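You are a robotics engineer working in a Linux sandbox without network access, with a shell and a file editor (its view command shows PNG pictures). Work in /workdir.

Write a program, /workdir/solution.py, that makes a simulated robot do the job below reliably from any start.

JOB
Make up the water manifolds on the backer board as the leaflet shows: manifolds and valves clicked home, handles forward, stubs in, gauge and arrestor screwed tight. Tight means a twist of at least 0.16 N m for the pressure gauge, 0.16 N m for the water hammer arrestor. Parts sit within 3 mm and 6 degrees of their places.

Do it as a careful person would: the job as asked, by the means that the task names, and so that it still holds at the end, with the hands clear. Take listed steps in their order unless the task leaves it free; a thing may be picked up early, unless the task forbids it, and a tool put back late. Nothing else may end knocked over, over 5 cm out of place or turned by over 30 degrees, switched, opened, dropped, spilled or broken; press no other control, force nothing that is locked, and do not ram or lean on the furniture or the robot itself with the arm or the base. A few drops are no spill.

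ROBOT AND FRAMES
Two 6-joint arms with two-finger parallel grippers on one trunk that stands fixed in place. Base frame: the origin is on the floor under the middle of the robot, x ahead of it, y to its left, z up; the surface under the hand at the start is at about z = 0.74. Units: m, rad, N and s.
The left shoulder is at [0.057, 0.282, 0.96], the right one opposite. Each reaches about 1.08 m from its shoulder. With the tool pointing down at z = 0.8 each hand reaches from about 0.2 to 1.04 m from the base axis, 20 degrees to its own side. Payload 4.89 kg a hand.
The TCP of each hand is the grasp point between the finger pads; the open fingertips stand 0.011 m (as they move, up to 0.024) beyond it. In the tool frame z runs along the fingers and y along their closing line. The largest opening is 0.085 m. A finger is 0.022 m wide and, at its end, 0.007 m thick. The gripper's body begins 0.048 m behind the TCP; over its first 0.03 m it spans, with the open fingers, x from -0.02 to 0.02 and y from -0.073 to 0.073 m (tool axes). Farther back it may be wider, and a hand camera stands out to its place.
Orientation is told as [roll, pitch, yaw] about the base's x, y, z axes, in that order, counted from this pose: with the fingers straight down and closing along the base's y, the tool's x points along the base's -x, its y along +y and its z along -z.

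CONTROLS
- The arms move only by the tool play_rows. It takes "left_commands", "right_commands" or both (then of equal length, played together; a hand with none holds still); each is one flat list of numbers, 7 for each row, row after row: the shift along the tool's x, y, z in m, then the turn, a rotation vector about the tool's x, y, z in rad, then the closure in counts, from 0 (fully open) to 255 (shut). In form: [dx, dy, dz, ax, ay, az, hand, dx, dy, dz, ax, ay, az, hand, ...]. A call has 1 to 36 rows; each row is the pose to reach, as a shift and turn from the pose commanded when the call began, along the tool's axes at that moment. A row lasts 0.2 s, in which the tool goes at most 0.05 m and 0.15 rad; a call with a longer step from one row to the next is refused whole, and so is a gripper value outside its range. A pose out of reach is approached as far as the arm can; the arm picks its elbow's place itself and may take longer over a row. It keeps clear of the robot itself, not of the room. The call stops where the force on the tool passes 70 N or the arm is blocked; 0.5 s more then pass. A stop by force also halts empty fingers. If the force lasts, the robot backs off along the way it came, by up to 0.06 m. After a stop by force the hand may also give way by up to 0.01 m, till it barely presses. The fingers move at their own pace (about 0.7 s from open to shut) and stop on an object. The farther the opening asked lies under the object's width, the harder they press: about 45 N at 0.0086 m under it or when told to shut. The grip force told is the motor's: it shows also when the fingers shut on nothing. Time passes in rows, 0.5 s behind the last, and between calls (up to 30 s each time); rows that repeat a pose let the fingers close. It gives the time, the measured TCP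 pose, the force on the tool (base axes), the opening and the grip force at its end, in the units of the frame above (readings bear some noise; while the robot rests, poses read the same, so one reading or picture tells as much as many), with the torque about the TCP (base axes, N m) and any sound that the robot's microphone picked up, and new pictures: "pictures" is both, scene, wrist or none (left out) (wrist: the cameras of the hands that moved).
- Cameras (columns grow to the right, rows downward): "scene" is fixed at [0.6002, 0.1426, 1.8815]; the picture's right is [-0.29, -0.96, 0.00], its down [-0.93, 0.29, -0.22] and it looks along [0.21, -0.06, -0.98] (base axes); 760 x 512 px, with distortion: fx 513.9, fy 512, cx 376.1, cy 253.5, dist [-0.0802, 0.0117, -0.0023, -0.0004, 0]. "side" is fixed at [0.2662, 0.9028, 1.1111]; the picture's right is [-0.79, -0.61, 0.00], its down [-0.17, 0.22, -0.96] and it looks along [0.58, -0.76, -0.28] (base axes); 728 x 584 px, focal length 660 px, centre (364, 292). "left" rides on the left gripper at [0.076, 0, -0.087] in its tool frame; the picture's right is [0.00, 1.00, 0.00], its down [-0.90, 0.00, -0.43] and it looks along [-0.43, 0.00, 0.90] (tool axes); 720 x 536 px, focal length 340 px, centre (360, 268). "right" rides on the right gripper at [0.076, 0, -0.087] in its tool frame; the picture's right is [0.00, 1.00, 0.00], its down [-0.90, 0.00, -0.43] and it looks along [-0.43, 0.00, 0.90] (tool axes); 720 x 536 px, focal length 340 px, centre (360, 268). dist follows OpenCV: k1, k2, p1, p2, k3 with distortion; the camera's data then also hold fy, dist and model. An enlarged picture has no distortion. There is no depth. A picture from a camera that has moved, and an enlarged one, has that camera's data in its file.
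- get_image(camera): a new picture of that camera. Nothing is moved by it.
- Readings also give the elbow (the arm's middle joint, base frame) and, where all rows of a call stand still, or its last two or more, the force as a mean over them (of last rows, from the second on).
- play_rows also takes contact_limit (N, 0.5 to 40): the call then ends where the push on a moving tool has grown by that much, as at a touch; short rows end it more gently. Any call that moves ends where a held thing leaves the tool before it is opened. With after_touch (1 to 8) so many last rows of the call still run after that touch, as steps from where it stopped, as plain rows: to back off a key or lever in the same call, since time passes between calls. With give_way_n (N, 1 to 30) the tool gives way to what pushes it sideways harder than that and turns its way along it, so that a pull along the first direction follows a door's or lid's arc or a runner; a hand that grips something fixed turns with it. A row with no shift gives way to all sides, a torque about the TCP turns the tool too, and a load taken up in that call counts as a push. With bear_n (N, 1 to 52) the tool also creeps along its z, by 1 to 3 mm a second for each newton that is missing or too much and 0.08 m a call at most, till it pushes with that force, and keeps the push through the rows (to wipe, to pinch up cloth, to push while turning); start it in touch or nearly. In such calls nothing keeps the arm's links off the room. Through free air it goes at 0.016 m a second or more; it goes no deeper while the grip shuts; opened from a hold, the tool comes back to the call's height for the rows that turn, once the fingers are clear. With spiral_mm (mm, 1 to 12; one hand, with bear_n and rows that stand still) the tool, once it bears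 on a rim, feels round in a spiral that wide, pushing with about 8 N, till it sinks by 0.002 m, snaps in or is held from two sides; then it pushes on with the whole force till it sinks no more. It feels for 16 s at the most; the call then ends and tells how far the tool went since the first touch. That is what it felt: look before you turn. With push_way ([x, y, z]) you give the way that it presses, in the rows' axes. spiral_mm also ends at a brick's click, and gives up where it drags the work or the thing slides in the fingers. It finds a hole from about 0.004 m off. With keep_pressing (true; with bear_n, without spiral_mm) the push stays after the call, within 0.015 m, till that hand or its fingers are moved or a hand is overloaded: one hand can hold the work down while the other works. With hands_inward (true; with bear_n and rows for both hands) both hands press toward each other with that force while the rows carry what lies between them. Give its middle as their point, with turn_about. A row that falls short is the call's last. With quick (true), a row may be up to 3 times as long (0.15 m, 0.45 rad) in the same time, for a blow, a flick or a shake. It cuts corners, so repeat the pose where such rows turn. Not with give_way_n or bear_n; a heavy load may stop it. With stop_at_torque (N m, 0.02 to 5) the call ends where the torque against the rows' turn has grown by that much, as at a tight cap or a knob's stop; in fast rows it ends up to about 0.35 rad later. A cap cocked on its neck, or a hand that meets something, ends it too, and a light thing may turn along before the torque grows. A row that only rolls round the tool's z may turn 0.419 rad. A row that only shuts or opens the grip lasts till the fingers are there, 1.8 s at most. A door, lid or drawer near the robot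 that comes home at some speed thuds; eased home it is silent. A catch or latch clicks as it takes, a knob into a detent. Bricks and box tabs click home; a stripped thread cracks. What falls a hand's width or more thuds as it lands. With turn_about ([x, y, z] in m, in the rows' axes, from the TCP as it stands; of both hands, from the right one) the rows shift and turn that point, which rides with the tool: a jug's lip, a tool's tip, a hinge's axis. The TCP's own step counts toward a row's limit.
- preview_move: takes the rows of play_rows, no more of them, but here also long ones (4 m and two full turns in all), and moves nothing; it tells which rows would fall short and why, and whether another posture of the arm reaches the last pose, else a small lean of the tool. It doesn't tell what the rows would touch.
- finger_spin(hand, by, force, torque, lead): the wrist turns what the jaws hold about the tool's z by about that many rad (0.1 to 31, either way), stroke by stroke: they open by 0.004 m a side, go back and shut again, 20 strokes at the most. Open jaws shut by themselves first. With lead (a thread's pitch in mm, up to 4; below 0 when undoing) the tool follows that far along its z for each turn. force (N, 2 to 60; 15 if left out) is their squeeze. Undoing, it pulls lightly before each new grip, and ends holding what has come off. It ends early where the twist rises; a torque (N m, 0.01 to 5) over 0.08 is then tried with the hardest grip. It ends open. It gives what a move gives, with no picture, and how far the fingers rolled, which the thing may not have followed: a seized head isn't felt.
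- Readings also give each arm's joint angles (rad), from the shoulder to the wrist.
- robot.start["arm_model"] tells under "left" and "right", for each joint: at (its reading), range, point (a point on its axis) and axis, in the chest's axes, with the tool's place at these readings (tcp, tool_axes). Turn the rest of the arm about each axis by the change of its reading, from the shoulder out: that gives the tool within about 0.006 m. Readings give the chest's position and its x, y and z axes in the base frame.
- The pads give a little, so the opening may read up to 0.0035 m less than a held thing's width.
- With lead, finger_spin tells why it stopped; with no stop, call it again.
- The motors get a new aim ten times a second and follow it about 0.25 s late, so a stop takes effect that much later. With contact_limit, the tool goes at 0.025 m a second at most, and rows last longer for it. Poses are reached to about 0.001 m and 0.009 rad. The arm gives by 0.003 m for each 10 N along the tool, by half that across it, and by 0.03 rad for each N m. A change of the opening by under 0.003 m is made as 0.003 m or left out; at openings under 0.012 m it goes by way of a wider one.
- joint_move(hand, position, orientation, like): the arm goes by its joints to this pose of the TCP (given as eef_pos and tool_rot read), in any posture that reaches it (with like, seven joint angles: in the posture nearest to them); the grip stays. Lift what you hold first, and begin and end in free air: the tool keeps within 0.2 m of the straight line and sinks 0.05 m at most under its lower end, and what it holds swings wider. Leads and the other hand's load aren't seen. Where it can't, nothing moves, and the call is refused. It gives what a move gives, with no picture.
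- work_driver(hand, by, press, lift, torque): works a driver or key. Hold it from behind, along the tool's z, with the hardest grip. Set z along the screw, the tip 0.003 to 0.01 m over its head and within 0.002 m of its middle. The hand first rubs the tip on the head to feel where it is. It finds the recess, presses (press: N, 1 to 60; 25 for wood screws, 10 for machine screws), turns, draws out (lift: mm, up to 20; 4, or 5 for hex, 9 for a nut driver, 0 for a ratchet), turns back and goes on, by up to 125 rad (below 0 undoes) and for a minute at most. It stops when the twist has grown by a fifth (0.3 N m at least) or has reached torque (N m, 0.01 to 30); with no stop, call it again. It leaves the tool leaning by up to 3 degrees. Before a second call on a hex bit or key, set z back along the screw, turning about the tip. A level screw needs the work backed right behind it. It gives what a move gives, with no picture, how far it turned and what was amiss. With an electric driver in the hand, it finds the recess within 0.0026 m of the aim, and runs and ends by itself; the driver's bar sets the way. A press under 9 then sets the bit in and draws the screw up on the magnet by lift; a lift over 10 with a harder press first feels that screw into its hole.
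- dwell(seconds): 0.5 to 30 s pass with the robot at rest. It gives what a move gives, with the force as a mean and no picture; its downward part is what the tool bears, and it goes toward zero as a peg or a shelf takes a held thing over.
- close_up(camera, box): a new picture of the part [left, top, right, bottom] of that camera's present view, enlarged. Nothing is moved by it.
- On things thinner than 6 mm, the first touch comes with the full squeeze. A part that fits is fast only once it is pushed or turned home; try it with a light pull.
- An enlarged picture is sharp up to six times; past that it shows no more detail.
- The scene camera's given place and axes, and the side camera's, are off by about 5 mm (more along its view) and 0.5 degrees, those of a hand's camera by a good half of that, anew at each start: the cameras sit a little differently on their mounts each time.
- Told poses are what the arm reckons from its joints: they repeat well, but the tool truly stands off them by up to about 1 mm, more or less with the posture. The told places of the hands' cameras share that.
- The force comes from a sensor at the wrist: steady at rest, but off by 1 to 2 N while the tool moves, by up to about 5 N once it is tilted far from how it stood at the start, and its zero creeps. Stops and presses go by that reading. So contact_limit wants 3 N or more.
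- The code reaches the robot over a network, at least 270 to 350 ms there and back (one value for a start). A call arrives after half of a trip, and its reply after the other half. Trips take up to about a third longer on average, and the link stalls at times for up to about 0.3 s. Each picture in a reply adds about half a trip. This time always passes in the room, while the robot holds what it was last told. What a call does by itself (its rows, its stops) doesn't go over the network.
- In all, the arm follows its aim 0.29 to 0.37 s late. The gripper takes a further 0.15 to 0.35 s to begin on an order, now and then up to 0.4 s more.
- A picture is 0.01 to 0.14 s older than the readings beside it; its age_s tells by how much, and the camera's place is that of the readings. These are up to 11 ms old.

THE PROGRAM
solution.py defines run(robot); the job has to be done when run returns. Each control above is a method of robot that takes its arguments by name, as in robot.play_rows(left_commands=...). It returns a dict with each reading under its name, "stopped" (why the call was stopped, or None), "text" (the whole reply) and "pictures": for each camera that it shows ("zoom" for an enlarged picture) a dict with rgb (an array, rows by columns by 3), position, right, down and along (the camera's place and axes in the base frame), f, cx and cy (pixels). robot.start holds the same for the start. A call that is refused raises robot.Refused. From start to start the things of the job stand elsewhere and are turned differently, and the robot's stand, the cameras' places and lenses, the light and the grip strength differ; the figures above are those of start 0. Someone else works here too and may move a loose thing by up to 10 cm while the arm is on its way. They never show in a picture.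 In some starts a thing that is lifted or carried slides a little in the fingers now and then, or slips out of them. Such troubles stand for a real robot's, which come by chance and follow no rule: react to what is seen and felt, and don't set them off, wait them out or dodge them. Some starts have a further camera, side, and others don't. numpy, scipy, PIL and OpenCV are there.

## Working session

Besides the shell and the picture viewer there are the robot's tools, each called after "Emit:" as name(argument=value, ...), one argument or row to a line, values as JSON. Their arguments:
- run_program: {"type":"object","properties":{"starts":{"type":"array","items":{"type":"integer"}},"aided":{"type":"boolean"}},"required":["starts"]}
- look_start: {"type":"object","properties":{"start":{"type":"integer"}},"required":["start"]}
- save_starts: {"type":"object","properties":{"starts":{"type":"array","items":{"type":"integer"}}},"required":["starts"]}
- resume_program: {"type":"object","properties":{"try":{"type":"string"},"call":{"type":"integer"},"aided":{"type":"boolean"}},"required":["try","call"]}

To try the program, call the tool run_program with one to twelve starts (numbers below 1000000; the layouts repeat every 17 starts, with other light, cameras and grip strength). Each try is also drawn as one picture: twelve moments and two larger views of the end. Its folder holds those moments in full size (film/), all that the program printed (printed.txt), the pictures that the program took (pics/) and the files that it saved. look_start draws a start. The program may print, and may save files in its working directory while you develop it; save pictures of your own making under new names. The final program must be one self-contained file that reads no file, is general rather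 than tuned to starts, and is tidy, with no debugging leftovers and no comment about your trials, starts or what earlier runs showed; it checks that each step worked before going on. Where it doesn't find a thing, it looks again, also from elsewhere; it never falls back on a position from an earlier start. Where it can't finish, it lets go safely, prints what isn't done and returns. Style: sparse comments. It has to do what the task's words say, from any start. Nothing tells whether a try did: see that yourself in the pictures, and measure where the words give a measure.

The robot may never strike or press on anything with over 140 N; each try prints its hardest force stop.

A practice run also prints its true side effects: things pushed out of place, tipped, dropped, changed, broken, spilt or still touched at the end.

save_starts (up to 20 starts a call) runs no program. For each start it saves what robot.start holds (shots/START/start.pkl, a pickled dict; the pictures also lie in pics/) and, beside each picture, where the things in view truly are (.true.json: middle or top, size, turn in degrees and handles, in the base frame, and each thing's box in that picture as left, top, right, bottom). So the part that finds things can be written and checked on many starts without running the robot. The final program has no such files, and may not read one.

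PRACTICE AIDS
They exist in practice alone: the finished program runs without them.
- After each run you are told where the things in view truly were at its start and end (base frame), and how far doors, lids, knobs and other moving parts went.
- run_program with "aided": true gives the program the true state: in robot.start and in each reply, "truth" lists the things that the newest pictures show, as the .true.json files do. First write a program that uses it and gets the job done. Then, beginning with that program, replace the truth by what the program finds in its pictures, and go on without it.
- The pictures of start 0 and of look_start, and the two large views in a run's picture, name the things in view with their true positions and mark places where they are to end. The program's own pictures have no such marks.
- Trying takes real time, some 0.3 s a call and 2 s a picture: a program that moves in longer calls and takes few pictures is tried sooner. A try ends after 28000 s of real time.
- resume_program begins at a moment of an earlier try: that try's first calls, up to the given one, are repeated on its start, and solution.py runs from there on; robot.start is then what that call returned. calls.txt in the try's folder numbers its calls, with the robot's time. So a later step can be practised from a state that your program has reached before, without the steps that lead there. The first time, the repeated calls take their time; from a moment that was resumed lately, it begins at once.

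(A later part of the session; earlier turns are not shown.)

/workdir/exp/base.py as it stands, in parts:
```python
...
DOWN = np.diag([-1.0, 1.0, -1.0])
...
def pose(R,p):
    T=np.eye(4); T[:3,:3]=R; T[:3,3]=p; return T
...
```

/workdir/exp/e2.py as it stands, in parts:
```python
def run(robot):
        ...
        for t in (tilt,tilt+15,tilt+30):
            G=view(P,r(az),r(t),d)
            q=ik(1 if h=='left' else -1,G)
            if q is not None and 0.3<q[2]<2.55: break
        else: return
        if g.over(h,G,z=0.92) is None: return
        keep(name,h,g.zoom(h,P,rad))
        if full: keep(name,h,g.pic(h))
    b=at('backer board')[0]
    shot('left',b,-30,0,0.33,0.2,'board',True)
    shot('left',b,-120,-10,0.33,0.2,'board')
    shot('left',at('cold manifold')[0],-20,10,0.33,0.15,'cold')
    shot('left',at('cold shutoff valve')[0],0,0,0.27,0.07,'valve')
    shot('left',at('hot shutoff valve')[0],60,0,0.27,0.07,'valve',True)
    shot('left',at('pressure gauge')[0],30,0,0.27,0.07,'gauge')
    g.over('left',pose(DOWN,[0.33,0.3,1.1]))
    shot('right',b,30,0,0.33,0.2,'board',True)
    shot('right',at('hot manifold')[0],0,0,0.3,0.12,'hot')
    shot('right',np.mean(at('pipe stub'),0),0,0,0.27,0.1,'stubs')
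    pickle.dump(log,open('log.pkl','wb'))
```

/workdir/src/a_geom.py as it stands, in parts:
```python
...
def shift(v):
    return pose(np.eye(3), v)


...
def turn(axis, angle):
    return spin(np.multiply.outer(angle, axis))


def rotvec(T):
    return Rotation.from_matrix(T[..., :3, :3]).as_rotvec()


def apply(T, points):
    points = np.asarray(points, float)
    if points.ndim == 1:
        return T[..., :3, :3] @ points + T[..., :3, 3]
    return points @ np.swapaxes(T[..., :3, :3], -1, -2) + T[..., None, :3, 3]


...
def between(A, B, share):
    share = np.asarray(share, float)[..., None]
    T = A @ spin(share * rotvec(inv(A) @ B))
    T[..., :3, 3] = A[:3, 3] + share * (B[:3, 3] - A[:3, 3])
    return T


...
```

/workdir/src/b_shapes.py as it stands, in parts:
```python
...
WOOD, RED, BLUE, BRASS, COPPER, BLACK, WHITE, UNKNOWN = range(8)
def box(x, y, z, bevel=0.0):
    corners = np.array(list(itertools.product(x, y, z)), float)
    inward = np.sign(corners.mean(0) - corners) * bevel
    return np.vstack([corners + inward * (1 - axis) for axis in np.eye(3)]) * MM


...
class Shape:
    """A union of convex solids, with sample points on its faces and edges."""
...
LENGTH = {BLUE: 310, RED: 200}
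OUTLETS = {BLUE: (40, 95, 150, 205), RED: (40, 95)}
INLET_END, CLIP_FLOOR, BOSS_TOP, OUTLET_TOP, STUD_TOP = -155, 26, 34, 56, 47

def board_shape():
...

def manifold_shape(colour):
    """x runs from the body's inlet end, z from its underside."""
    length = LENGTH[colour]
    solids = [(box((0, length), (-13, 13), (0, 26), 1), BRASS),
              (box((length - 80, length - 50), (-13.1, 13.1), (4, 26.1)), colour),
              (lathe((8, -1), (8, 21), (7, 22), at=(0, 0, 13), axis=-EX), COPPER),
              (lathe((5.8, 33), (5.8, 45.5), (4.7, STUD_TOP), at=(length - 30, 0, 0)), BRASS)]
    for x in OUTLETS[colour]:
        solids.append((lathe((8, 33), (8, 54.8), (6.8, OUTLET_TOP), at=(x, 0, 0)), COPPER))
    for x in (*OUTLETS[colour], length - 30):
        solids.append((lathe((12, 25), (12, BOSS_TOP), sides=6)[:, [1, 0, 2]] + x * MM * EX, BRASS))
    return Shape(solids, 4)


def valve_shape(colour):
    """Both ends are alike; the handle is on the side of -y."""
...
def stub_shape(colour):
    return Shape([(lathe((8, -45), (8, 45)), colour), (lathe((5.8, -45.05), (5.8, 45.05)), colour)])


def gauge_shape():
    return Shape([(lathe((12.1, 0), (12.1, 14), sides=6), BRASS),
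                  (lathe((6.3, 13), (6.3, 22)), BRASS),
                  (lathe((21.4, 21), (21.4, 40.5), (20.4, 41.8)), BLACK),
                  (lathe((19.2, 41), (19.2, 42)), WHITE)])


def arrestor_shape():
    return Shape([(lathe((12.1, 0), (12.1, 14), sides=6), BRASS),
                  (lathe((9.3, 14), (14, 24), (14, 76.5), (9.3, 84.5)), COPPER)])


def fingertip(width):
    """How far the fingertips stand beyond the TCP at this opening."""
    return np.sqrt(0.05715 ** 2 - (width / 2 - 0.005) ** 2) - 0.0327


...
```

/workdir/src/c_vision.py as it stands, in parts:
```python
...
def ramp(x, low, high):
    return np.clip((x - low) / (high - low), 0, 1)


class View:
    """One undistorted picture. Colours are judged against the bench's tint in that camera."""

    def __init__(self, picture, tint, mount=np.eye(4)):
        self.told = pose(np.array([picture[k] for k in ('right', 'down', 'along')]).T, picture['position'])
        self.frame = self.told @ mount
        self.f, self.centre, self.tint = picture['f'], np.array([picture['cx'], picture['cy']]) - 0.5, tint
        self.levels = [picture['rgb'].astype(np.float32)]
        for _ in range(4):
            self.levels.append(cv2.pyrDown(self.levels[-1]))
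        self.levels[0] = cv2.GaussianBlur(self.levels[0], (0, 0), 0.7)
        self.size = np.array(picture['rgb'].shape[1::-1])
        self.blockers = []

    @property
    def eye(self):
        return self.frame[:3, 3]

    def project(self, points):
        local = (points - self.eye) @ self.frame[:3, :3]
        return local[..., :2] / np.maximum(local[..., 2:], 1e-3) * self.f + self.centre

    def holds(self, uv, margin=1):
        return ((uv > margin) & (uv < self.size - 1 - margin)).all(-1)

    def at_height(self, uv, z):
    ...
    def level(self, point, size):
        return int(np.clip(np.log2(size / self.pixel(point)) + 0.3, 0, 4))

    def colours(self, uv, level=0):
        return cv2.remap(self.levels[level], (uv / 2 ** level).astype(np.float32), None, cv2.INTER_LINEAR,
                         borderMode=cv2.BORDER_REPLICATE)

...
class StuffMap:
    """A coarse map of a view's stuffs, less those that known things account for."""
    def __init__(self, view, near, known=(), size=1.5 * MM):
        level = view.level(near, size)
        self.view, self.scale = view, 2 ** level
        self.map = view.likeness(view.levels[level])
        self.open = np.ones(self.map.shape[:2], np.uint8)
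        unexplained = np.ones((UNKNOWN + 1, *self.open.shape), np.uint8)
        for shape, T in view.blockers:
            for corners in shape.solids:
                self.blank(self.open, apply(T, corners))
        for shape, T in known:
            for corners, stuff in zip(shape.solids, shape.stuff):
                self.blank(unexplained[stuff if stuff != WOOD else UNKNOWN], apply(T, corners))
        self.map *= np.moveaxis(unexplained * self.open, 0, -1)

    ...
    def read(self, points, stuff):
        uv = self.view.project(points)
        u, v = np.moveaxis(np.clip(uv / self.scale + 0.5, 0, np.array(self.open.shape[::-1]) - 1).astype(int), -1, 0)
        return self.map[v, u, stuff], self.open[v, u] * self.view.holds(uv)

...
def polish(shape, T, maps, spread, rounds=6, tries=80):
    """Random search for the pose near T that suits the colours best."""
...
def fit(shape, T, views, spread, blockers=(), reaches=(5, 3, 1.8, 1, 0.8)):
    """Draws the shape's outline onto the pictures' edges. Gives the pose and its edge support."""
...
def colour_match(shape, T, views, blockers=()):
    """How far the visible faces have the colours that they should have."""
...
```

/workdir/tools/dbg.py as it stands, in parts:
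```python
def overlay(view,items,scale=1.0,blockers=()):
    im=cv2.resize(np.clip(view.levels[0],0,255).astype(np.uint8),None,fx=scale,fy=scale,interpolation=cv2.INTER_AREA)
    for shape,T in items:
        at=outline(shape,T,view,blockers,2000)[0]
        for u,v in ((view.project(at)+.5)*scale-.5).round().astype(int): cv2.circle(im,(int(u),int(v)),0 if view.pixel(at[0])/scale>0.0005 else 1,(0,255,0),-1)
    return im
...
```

View /workdir/tmp/a.png

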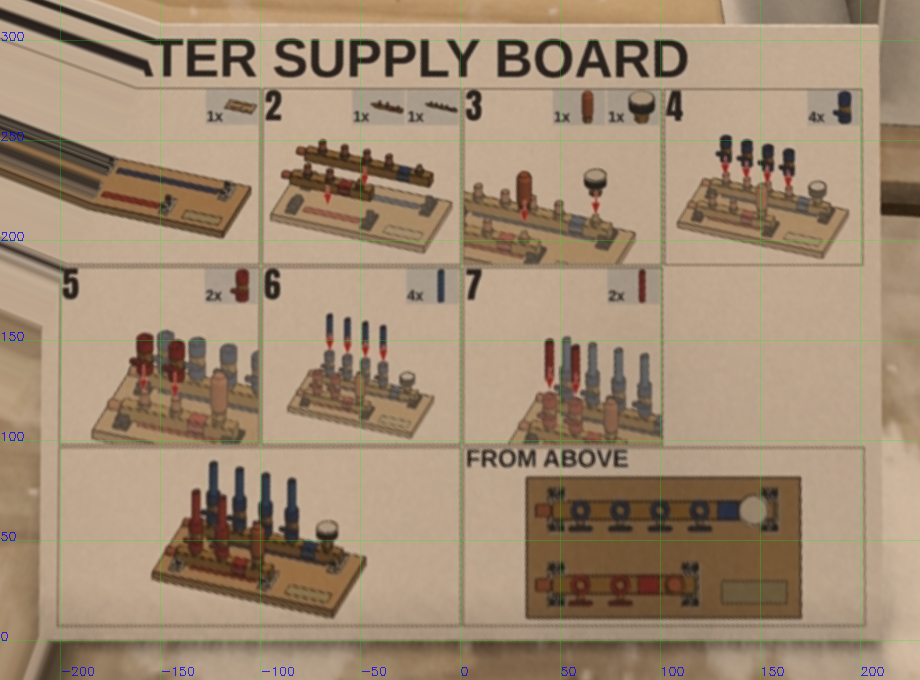

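```bash
cd /workdir; cat > src/d_arm.py <<'EOF'
# ---------------------------------------------------------------- one arm

JOINT_LOW = np.array([-1.6, -1.2, 0.2, -0.9, 0.4, -2.88])
JOINT_HIGH = np.array([1.6, 1.8, 2.5, 4.4, np.pi - 0.4, 2.88])
FULL_WIDTH = 0.085
SHUT = 0.0


def paced(path, pace=1.0):
    """Row poses along a fine path, easing in and out and ending at rest."""
    moves = inv(path[:-1]) @ path[1:]
    load = np.maximum(norm(moves[:, :3, 3], axis=1) / 0.046, norm(rotvec(moves), axis=1) / 0.138) / pace
    along = np.r_[0, np.cumsum(load + 1e-9)]
    for count in itertools.count(1):
        k = np.arange(count)
        speed = np.minimum(np.minimum(0.45 * (k + 1), 0.3 * (count - k)), 1)
        if speed.sum() >= along[-1]:
            break
    place = np.interp(np.cumsum(speed) / speed.sum() * along[-1], along, np.arange(len(path)))
    index = np.minimum(place.astype(int), len(path) - 2)
    return [between(path[i], path[i + 1], p - i) for i, p in zip(index, place)] + [path[-1]]


class Arm:
    def __init__(self, robot, name):
        self.robot, self.name, self.side = robot, name, 1 if name == 'left' else -1
        model = robot.start['arm_model'][name]
        points, axes = np.array(model['point']), np.array(model['axis'])
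        self.base = points[0] + np.round(robot.start['chest position'], 3)
        self.upper, self.fore = (norm(np.cross(points[b] - points[a], axes[1])) for a, b in ((1, 3), (3, 4)))
        self.offset, self.wrist = abs((points[5] - points[0]) @ axes[1]), abs((points[6] - points[5]) @ axes[5])
        self.hand = abs((model['tcp'] - points[5]) @ axes[6])
        self.note(robot.start)
        self.opening = FULL_WIDTH
        self.picture = robot.start['pictures'][name]
        self.camera_places = [inv(self.tool) @ camera_pose(self.picture)]
        self.mount = np.eye(4)
        self.held, self.in_hand = None, None

    def note(self, reply):
        self.reply = reply
        axes = Rotation.from_euler('xyz', reply[self.name + '_tool_rot']).as_matrix()
        self.tool = pose(axes, reply[self.name + '_eef_pos']) @ DOWN
        self.width = reply[self.name + '_width']
        self.force = np.array(reply.get(self.name + '_mean force', reply[self.name + '_wrist_force']))

    @property
    def told_camera(self):
        places = np.array(self.camera_places)
        return pose(Rotation.from_matrix(places[:, :3, :3]).mean().as_matrix(), places[:, :3, 3].mean(0))

    @property
    def camera(self):
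        """The hand camera's place in the tool frame."""
        return self.told_camera @ self.mount

    def joints(self, T):
        """Joint angles for tool poses in the working posture, and whether they are within reach."""
        centre = T[..., :3, 3] - self.hand * T[..., :3, 2] - self.base
        out = np.maximum(np.hypot(centre[..., 0], centre[..., 1]), 2 * self.offset)
        heading = np.arctan2(centre[..., 1], centre[..., 0]) + self.side * np.arcsin(self.offset / out)
        local = turn(EZ, -heading) @ T
        pitch = np.arctan2(-local[..., 0, 2], -local[..., 2, 2])
        roll = np.arcsin(np.clip(local[..., 1, 2], -1, 1))
        r = np.sqrt(out ** 2 - self.offset ** 2) - self.wrist * np.cos(pitch)
        h = centre[..., 2] + self.wrist * np.sin(pitch)
        bend = np.clip((r * r + h * h - self.upper ** 2 - self.fore ** 2) / (2 * self.upper * self.fore), -1, 1)
        elbow = np.arccos(bend)
        lift = np.arctan2(r, h) - np.arctan2(self.fore * np.sin(elbow), self.upper + self.fore * bend)
        rest = turn(EX, -roll) @ turn(EY, -pitch) @ local @ DOWN
        q = np.stack([-self.side * heading, lift, elbow, lift + elbow - pitch, np.pi / 2 + self.side * roll,
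                      self.side * np.arctan2(rest[..., 1, 0], rest[..., 0, 0])], axis=-1)
        return q, ((q > JOINT_LOW) & (q < JOINT_HIGH)).all(-1)

    def links(self, q):
        """The tool's pose and the middles of the elbow and the three wrist joints."""
        q = np.moveaxis(q, -1, 0)
        upper = shift(self.base) @ turn(EZ, -self.side * q[0]) @ turn(EY, q[1])
        elbow = upper @ shift(self.upper * EZ) @ turn(EY, q[2])
        first = elbow @ shift(self.fore * EZ) @ turn(EY, -q[3])
        second = first @ shift(-self.side * self.offset * EY)
        third = second @ shift(self.wrist * EX) @ turn(EX, self.side * (q[4] - np.pi / 2))
        tool = third @ turn(EZ, self.side * q[5]) @ DOWN @ shift(self.hand * EZ)
        return tool, [joint[..., :3, 3] for joint in (elbow, first, second, third)]

    def joint_path(self, *poses):
        angles = self.joints(np.array(poses))[0]
        legs = [np.linspace(a, b, int(abs(b - a).sum() / 0.04) + 2)[1:] for a, b in zip(angles, angles[1:])]
        return self.links(np.vstack([angles[:1], *legs]))[0]

    def play(self, poses, opening=None, **options):
        """Plays tool poses as rows; gives the reason for a stop, if any."""
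        if opening is not None:
            self.opening = opening
        closure = int(np.clip(round(255 * (1 - self.opening / FULL_WIDTH)), 0, 255))
        start = self.tool
        for k in range(0, len(poses), 36):
            steps = inv(start) @ np.array(poses[k:k + 36])
            rows = np.c_[steps[:, :3, 3], rotvec(steps), np.full(len(steps), closure)]
            self.note(self.robot.play_rows(**{self.name + '_commands': rows.ravel().tolist()}, **options))
            if self.reply['stopped']:
                break
            start = start @ steps[-1]
        return self.reply['stopped']

    def glide(self, goal, pace=1.0, **options):
        return self.play(paced(between(self.tool, goal, np.linspace(0, 1, 9)), pace), **options)

    def creep(self, offset, step=1.2 * MM, **options):
        count = max(int(norm(offset) / step), 1)
        return self.play(shift(np.outer(np.arange(1, count + 1) / count, offset)) @ self.tool, **options)

    def grip(self, opening):
        self.play([self.tool], opening)
        self.play([self.tool])


EOF
python3 - <<'EOF'
import re
p='/workdir/src/c_vision.py'; s=open(p).read()
s=s.replace('''class View:
    """One undistorted''','''def camera_pose(picture):
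    axes = np.array([picture[k] for k in ('right', 'down', 'along')]).T
    return pose(Rotation.from_matrix(axes).as_matrix(), picture['position'])


def stitched(pictures, directions, f):
    """One picture from enlargements of a fixed camera; later ones cover earlier ones."""
    low, high = directions.min(0) * f, directions.max(0) * f
    size = (high - low).astype(int)
    rgb, seen = np.zeros((*size[::-1], 3), np.uint8), np.zeros(size[::-1], np.uint8)
    for picture in pictures:
        k = f / picture['f']
        warp = np.c_[k * np.eye(2), -low - 0.5 - k * (np.array([picture['cx'], picture['cy']]) - 0.5)]
        cv2.warpAffine(picture['rgb'], warp, size, rgb, borderMode=cv2.BORDER_TRANSPARENT)
        cv2.warpAffine(np.ones(picture['rgb'].shape[:2], np.uint8), warp, size, seen, borderMode=cv2.BORDER_TRANSPARENT)
    return {**pictures[0], 'rgb': rgb, 'seen': seen, 'f': f, 'cx': -low[0], 'cy': -low[1]}


class View:
    """One undistorted''')
s=s.replace("""        self.told = pose(np.array([picture[k] for k in ('right', 'down', 'along')]).T, picture['position'])
""","""        self.told = camera_pose(picture)
""")
s=s.replace("""        self.blockers = []

    @property""","""        self.seen = picture.get('seen', np.ones(self.size[::-1], np.uint8))
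        self.blockers = []

    @property""")
s=s.replace("""        return ((uv > margin) & (uv < self.size - 1 - margin)).all(-1)
""","""        inside = np.clip(uv, margin, self.size - 1 - margin)
        return (inside == uv).all(-1) & (self.seen[inside[..., 1].astype(int), inside[..., 0].astype(int)] > 0)
""")
s=s.replace("""        self.open = np.ones(self.map.shape[:2], np.uint8)
""","""        self.open = view.seen[::self.scale, ::self.scale].copy()
        self.open[[0, -1]] = self.open[:, [0, -1]] = 0
""")
s=s.replace("return self.map[v, u, stuff], self.open[v, u] * self.view.holds(uv)","return self.map[v, u, stuff], self.open[v, u]")
open(p,'w').write(s)
p='/workdir/src/b_shapes.py'; s=open(p).read()
s=s.replace('''def fingertip(width)''','''def leaflet_shape():
    """The sheet with the prop behind it; y points away from the reader."""
    sheet = apply(LEAFLET_LEAN, box((-212, 212), (0, 310), (-3, 0)))
    return Shape([(np.vstack([sheet, sheet * [1, 1, 0]]), WOOD)], 15)


def fingertip(width)''')
s=s.replace('''INLET_END, CLIP''','''LEAFLET_LEAN = turn(EX, 62 * DEG)
LEAFLET_INK = ((38, 165, 15, 78), (-145, -65, 25, 55), (-170, -110, 105, 140), (40, 95, 105, 140),
               (-75, -25, 108, 130), (-180, -115, 212, 235), (-85, -20, 220, 240), (-190, 110, 283, 300))
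LEAFLET_BLANK = ((-205, -160, 10, 90), (-42, 28, 10, 80), (173, 205, 10, 180), (104, 200, 100, 180),
                 (5, 30, 130, 165), (-75, 30, 72, 84), (120, 200, 280, 302))
INLET_END, CLIP''')
open(p,'w').write(s)
EOF
cat > src/e_things.py <<'EOF'
# ---------------------------------------------------------------- the things on the bench

LYING = turn(EY, 90 * DEG)
RESTING = np.r_[1.5 * DEG, 1.5 * DEG, 10 * DEG, 8 * MM, 8 * MM, 1 * MM]
ANYHOW = np.r_[[10 * DEG] * 3, [8 * MM] * 3]


class Kind:
    """A sort of thing: its shape, how it can lie, and where it can be gripped."""

    def __init__(self, name, shape, stuff, rests, holds=(), twins=(np.eye(4),), hexagonal=False):
        self.name, self.shape, self.stuff, self.holds, self.twins = name, shape, stuff, holds, twins
        self.rests = [shift(-apply(R, shape.corners)[:, 2].min() * EZ) @ R @ shift(-shape.middle) for R in rests]
        self.hexagonal = hexagonal

    def guesses(self, stuffs, floor, near, within):
        """Resting poses that put the thing's telling colour on a spot of that colour."""
        shape = self.shape
        yaws = turn(EZ, np.arange(0, 2 * np.pi, np.clip(7 * MM / shape.radius, 3 * DEG, 15 * DEG)))
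        poses = []
        for rest in self.rests:
            own = apply(rest, shape.skin[shape.skin_stuff == self.stuff])
            own = own[own[:, 2] > own[:, 2].max() - 8 * MM] if np.ptp(own[:, 2]) > 40 * MM else own
            anchor = own[norm(own - own.mean(0), axis=1).argmin()] * [1, 1, 0] + np.percentile(own[:, 2], 80) * EZ
            spots = stuffs.spots(self.stuff, floor + anchor[2], max(7 * MM, shape.radius / 20))
            spots = spots[norm(spots[:, :2] - near[:2], axis=1) < within]
            poses.append((shift(spots)[:, None] @ yaws @ shift(-anchor) @ rest).reshape(-1, 4, 4))
        return np.concatenate(poses)

    def candidates(self, stuffs, floors, near, within, most):
        poses = np.concatenate([self.guesses(stuffs, floor, near, within) for floor in floors])
        if len(poses) > 3000:
            poses = poses[np.argsort(-stuffs.score(self.shape, poses, 10))[:max(3000, len(poses) // 20)]]
        if not len(poses):
            return []
        scores, found = stuffs.score(self.shape, poses, 60), []
        middles = apply(poses, self.shape.middle)
        spread = np.r_[0, 0, 5 * MM / self.shape.radius, 4 * MM, 4 * MM, 0]
        while len(found) < most and scores.max() > 0.15:
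            k = scores.argmax()
            found.append(polish(self.shape, poses[k], [stuffs], spread, 4, 50))
            alike = np.einsum('nij,ij->n', poses[:, :3, :3], poses[k, :3, :3]) > 2
            scores[norm(middles - middles[k], axis=1) < np.where(alike, 25 * MM, 3 * MM)] = 0
        return sorted(found, key=lambda pair: -pair[1])

    def refine(self, T, views, spread, blockers=(), **options):
        """The fitted pose and how sure that is, from 0 to 1."""
        starts = turn(EZ, np.arange(3 if self.hexagonal else 1) * 20 * DEG)
        T, support = max((fit(self.shape, T @ R, views, spread, blockers, **options) for R in starts),
                         key=lambda pair: pair[1])
        return T, np.sqrt(support * colour_match(self.shape, T, views, blockers))


class Thing:
    def __init__(self, kind):
        self.kind, self.shape, self.name = kind, kind.shape, kind.name
        self.T = None
        self.parent = self.seat = None

    @property
    def middle(self):
        return apply(self.T, self.shape.middle)

    @property
    def body(self):
        return self.shape, self.T


def round_hold(at, radius, width=None):
    return dict(at=np.array(at) * MM, frame=np.eye(4), rolls=24, width=(width or 2 * radius) * MM)


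def flat_hold(at, frame, width):
    return dict(at=np.array(at) * MM, frame=frame, rolls=2, width=width * MM)


def make_kinds():
    upright, flipped = np.eye(4), turn(EY, np.pi)
    kinds = {'board': Kind('backer board', board_shape(), BLUE, [upright]),
             'leaflet': Kind('leaflet', leaflet_shape(), WOOD, [upright]),
             'block': Kind('stub block', Shape([(box((-86, 86), (-56, 56), (0, 36)), WOOD)], 8), WOOD, [upright]),
             'gauge': Kind('pressure gauge', gauge_shape(), WHITE, [upright], [round_hold((0, 0, 31), 21.4)],
                           hexagonal=True),
             'arrestor': Kind('water hammer arrestor', arrestor_shape(), COPPER, [upright, turn(EY, 88 * DEG)],
                              [round_hold((0, 0, 50), 14)], hexagonal=True)}
    for colour, word in ((BLUE, 'cold'), (RED, 'hot')):
        middle, sides = LENGTH[colour] / 2 - 5, [turn(EX, s * 90 * DEG) for s in (-1, 1)]
        holds = [flat_hold((middle, 0, 15), upright, 26), flat_hold((middle + 30, 0, 13), sides[0], 26),
                 round_hold((middle, 0, 46), 8)]
        kinds['manifold', colour] = Kind(word + ' manifold', manifold_shape(colour), colour, [upright, *sides], holds)
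        kinds['valve', colour] = Kind(word + ' valve', valve_shape(colour), colour,
                                      [upright, LYING @ turn(EZ, -8 * DEG)], [round_hold((0, 0, 21), 13.5)],
                                      (upright, flipped))
        kinds['stub', colour] = Kind(word + ' stub', stub_shape(colour), colour, [upright, LYING],
                                     [round_hold((0, 0, 28), 8)], (upright, flipped))
    return kinds


def grid(xs, ys, z):
    x, y = np.meshgrid(xs, ys, indexing='ij')
    return np.stack([x, y, np.full(x.shape, z)], axis=-1)


def bench_tint(picture, top):
    view = View(picture, None)
    points = grid(np.arange(0.6, 0.95, 0.004), np.arange(-0.5, 0.5, 0.004), top)
    uv = view.project(points)
    past_fingers = (uv[..., 1] - view.centre[1]) / view.f < 0.13
    seen = view.holds(uv) & (past_fingers | (view.eye[2] > top + 0.8))
    return np.median(view.colours(uv)[seen], axis=0) if seen.sum() > 200 else None


def find_edges(view, top):
    """The bench's front, right and left edges."""
    def edge(points, places, sign):
        uv = view.project(points)
        rgb = np.log(view.colours(uv, view.level(points[0, 0], 4 * MM)) + 4)
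        warm = np.ma.masked_array(3 * (rgb[..., 0] - rgb[..., 2]) + rgb[..., 1], ~view.holds(uv))
        rise = np.ma.median(np.clip(sign * (warm[6:] - warm[:-6]), -0.8, 0.8), axis=1).filled(0)
        return places[3 + ndimage.uniform_filter1d(rise, 5).argmax()]
    xs, ys = np.arange(0.3, 0.72, 0.003), np.arange(0.42, 0.8, 0.003)
    front = edge(grid(xs, np.arange(-0.48, 0.48, 0.01), top), xs, 1)
    right, left = (edge(grid(np.arange(0.04, 0.45, 0.01) + front, s * ys, top).swapaxes(0, 1), s * ys, -1)
                   for s in (-1, 1))
    return front, right, left


def find_leaflet(view, top, known):
    """Matches the pattern of the leaflet's drawings and blank margins."""
    def sheet_points(patches):
        rng = np.random.default_rng(0)
        points = [rng.uniform((u0, v0, 0), (u1, v1, 0), (int(np.sqrt((u1 - u0) * (v1 - v0)) / 3), 3))
                  for u0, u1, v0, v1 in patches]
        return apply(LEAFLET_LEAN, np.vstack(points) * MM)
    stuffs = StuffMap(view, np.array([1.0, 0, top]), size=3 * MM)
    grey = view.levels[int(np.log2(stuffs.scale))][..., 1] + 1
    paper = cv2.morphologyEx(grey, cv2.MORPH_CLOSE, np.ones((35, 35)))
    stuffs.map[..., BLACK] = cv2.blur(ramp(grey / paper, 0.8, 0.5), (3, 3))
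    for shape, T in known:
        stuffs.blank(stuffs.open, apply(T, shape.corners))
    ink, blank = sheet_points(LEAFLET_INK), sheet_points(LEAFLET_BLANK)

    def score(poses):
        (dark, seen), (soiled, clear) = (stuffs.read(apply(poses, points), BLACK) for points in (ink, blank))
        return np.where(seen, dark, 0.35).mean(-1) - np.where(clear, soiled, 0.15).mean(-1)
    best, span = shift([1.0, 0, top]) @ turn(EZ, -90 * DEG), np.array([0.3, 0.3, 30 * DEG])
    for count in (41, 11, 11):
        steps = np.linspace(-1, 1, count)
        places = shift(grid(steps * span[0], steps * span[1], 0).reshape(-1, 3))
        poses = np.array([places @ best @ turn(EZ, yaw) for yaw in np.linspace(-1, 1, 11) * span[2]])
        scores = np.array([score(row) for row in poses])
        best, span = poses.reshape(-1, 4, 4)[scores.argmax()], span * [4 / count, 4 / count, 0.3]
    return best if scores.max() > 0.25 else None


EOF
cat > tmp/t3.py <<'EOF'
import sys,pickle,time; sys.path.insert(0,'tools')
for f in ('src/a_geom','src/b_shapes','src/c_vision','src/d_arm','src/e_things','tools/dbg'): exec(open(f+'.py').read())
K=make_kinds(); ims=[]
for s in (0,8,12,13):
    L=pickle.load(open(f'runs/004_start{s}/log.pkl','rb')); tiles=[l[3] for l in L if l[0]=='tile']
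    C=camera_pose(tiles[0]); loc=apply(inv(C),grid([.3,1.25],[-.8,.8],.74).reshape(-1,3))
    pic=stitched(tiles,loc[:,:2]/loc[:,2:],1200); v=View(pic,bench_tint(pic,.74)); t=time.time()
    print(s,v.size,v.tint,find_edges(v,.74)); known=[]; mid=np.array([.75,0,.74])
    for key,n in [('board',1),(('manifold',BLUE),1),(('manifold',RED),1),('leaflet',1),(('valve',BLUE),4),(('valve',RED),2),('arrestor',1),('gauge',1),(('stub',BLUE),4),(('stub',RED),2)]:
        k=K[key]
        if key=='leaflet':
            T=find_leaflet(v,.74,known); print(' leaflet',T[:3,3],rotvec(T)/DEG,round(time.time()-t,1)); known.append((k.shape,T)); v.blockers.append((k.shape,T)); continue
        m=StuffMap(v,mid,known,2*MM); out=[]
        c=k.candidates(m,[.752 if key[0]=='stub' else .74],mid,.8,3*n+3)
        r=sorted([(*k.refine(T,[v],RESTING,known),sc) for T,sc in c],key=lambda x:-x[1]*x[2]); got=[]
        for T,q,sc in r:
            dup=any(norm(apply(T,k.shape.middle)-apply(U,k.shape.middle))<.03 for U in got)
            ok=not dup and len(got)<n
            if ok: got.append(T); known.append((k.shape,T))
            out.append(('*' if ok else 'd' if dup else '')+f'{q:.2f}/{sc:.2f}')
        print(' ',k.name,' '.join(out),round(time.time()-t,1))
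    v.blockers=[]
    xs=grid(np.arange(1.15,.4,-.0016),np.arange(.7,-.7,-.0016),.74); o=overlay(v,known)
    ims.append(cv2.remap(cv2.GaussianBlur(o,(0,0),.5),v.project(xs).astype(np.float32),None,1))
sheet(ims,2)
EOF
python3 tmp/t3.py
```

```text
0 [1882 1429] [169.62 140.44 106.08] (np.float64(0.5910000000000002), np.float64(-0.5670000000000002), np.float64(0.6750000000000003))
  backer board *0.83/0.73 d0.60/0.57 0.48/0.50 0.27/0.52 0.25/0.46 0.23/0.46 0.8
  cold manifold *0.82/0.78 d0.48/0.51 d0.32/0.42 d0.34/0.32 0.17/0.27 0.09/0.26 1.8
  hot manifold *0.84/0.90 d0.55/0.71 d0.47/0.62 0.28/0.41 0.26/0.34 0.25/0.26 2.8
 leaflet [1.09 0.06 0.74] [  0.     0.   -86.34] 3.3
  cold valve *0.96/0.90 *0.90/0.88 *0.89/0.85 d0.79/0.81 d0.55/0.71 d0.56/0.65 d0.58/0.61 d0.55/0.54 *0.46/0.61 d0.50/0.49 d0.44/0.50 0.44/0.50 d0.43/0.48 d0.39/0.50 d0.35/0.49 3.8
  hot valve *0.92/0.87 *0.90/0.88 d0.80/0.81 d0.52/0.47 d0.37/0.61 d0.43/0.52 d0.39/0.57 d0.43/0.52 d0.36/0.50 4.3
  water hammer arrestor *0.90/0.92 d0.60/0.39 0.45/0.33 d0.36/0.38 0.26/0.37 0.00/0.42 4.7
  pressure gauge *0.28/0.45 d0.20/0.47 0.07/0.48 d0.00/0.48 d0.00/0.46 0.00/0.44 5.7
  cold stub *0.77/0.81 *0.73/0.81 *0.73/0.81 d0.73/0.80 d0.73/0.77 d0.74/0.75 d0.75/0.74 d0.73/0.75 d0.75/0.73 *0.72/0.76 d0.73/0.74 d0.73/0.73 d0.76/0.70 d0.72/0.71 0.62/0.59 6.2
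  hot stub *0.71/0.86 *0.67/0.88 d0.70/0.83 d0.69/0.83 d0.68/0.84 d0.69/0.82 d0.66/0.84 d0.69/0.80 d0.67/0.82 6.5
8 [1861 1417] [181.52 166.51 134.6 ] (np.float64(0.4410000000000001), np.float64(-0.5070000000000001), np.float64(0.7200000000000002))
  backer board *0.80/0.75 d0.53/0.59 0.34/0.44 d0.27/0.50 0.28/0.45 0.26/0.48 0.8
  cold manifold *0.80/0.82 d0.47/0.54 d0.50/0.50 0.18/0.28 0.14/0.26 0.15/0.22 1.8
  hot manifold *0.84/0.91 d0.57/0.71 d0.42/0.62 0.41/0.31 d0.32/0.35 0.27/0.27 2.6
 leaflet [0.93 0.15 0.74] [  0.     0.   -88.74] 3.0
  cold valve *0.86/0.82 *0.84/0.83 *0.86/0.81 *0.75/0.79 d0.74/0.77 d0.76/0.74 d0.48/0.61 d0.37/0.60 d0.36/0.54 d0.34/0.54 d0.40/0.46 d0.33/0.51 d0.38/0.44 d0.36/0.46 d0.35/0.45 3.5
  hot valve *0.91/0.90 *0.84/0.85 d0.57/0.67 d0.53/0.65 d0.44/0.50 d0.42/0.49 0.45/0.46 d0.37/0.54 d0.42/0.47 3.9
  water hammer arrestor *0.77/0.85 d0.71/0.70 d0.70/0.62 d0.71/0.59 d0.60/0.55 d0.33/0.33 4.4
  pressure gauge *0.13/0.49 0.13/0.45 0.11/0.48 0.10/0.44 d0.08/0.49 0.07/0.48 5.5
  cold stub *0.75/0.84 d0.74/0.82 *0.71/0.84 *0.72/0.83 *0.74/0.79 d0.78/0.73 d0.73/0.78 d0.74/0.76 d0.70/0.80 d0.72/0.76 d0.73/0.73 d0.71/0.73 d0.70/0.74 d0.68/0.74 d0.65/0.70 5.9
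  hot stub *0.72/0.83 d0.71/0.81 d0.70/0.81 *0.71/0.79 d0.66/0.85 d0.70/0.79 d0.65/0.83 d0.67/0.80 d0.64/0.81 6.2
12 [1891 1635] [254.11 232.75 179.54] (np.float64(0.5550000000000002), np.float64(-0.5550000000000002), np.float64(0.5250000000000001))
  backer board *0.24/0.46 0.23/0.45 0.20/0.42 0.21/0.38 0.22/0.36 0.17/0.38 0.6
  cold manifold *0.46/0.32 0.20/0.31 0.18/0.25 0.15/0.26 0.12/0.25 0.11/0.26 1.5
  hot manifold *0.86/0.74 d0.45/0.60 d0.39/0.63 d0.33/0.42 0.33/0.31 0.22/0.40 2.3
 leaflet [1.   0.07 0.74] [ -0.    -0.   -96.72] 2.7
  cold valve *0.81/0.79 *0.82/0.75 d0.75/0.74 *0.68/0.64 *0.53/0.61 d0.47/0.64 d0.50/0.60 d0.50/0.60 d0.44/0.63 d0.42/0.62 d0.44/0.53 d0.45/0.48 d0.33/0.44 d0.35/0.39 d0.31/0.41 3.2
  hot valve *0.81/0.72 d0.74/0.74 *0.84/0.60 d0.43/0.53 d0.39/0.57 d0.40/0.45 d0.36/0.50 d0.34/0.39 d0.29/0.45 3.6
  water hammer arrestor *0.84/0.83 d0.46/0.52 d0.40/0.48 d0.41/0.45 d0.37/0.45 d0.35/0.41 4.1
  pressure gauge *0.90/0.54 d0.87/0.54 0.42/0.40 0.36/0.43 0.39/0.38 0.29/0.36 5.0
  cold stub *0.71/0.69 *0.66/0.70 d0.70/0.66 *0.63/0.69 d0.60/0.72 d0.60/0.67 d0.62/0.63 d0.56/0.64 *0.51/0.69 d0.53/0.63 d0.51/0.64 d0.49/0.62 d0.49/0.58 0.45/0.55 0.19/0.57 5.4
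  hot stub *0.71/0.81 *0.68/0.82 d0.71/0.77 d0.69/0.78 d0.69/0.77 d0.68/0.76 d0.67/0.76 d0.65/0.77 d0.64/0.75 5.7
13 [1786 1801] [181.86 166.12 136.92] (np.float64(0.5460000000000003), np.float64(-0.6780000000000002), np.float64(0.5610000000000002))
  backer board *0.77/0.68 d0.51/0.58 0.46/0.53 0.43/0.48 0.25/0.46 0.22/0.43 0.8
  cold manifold *0.75/0.70 0.50/0.57 d0.35/0.58 0.14/0.43 0.14/0.43 0.13/0.43 1.8
  hot manifold *0.90/0.90 d0.53/0.63 d0.48/0.62 0.34/0.33 0.25/0.36 0.25/0.27 2.6
 leaflet [ 1.01 -0.03  0.74] [  0.   0. -90.] 3.0
  cold valve *0.88/0.86 *0.89/0.83 *0.86/0.85 *0.83/0.85 d0.74/0.79 d0.76/0.71 d0.74/0.73 d0.68/0.60 d0.45/0.67 d0.44/0.61 d0.43/0.61 d0.41/0.52 0.34/0.54 d0.34/0.50 0.31/0.53 3.5
  hot valve *0.87/0.85 *0.81/0.86 d0.76/0.78 d0.71/0.61 d0.44/0.54 d0.39/0.57 d0.39/0.53 d0.42/0.45 d0.37/0.47 3.9
  water hammer arrestor *0.87/0.88 d0.41/0.26 d0.25/0.23 0.23/0.20 0.21/0.18 d0.21/0.18 4.3
  pressure gauge *0.83/0.48 d0.89/0.40 0.18/0.41 0.18/0.40 0.17/0.38 0.14/0.39 4.9
  cold stub *0.92/0.70 *0.81/0.71 *0.74/0.76 d0.81/0.66 d0.78/0.68 d0.87/0.61 d0.71/0.67 *0.66/0.72 0.60/0.71 0.47/0.77 0.50/0.69 0.51/0.66 0.47/0.67 0.44/0.63 0.38/0.67 5.3
  hot stub *0.87/0.74 *0.71/0.84 d0.85/0.69 d0.76/0.75 d0.71/0.78 d0.76/0.73 d0.65/0.79 d0.69/0.73 d0.60/0.77 5.6
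```

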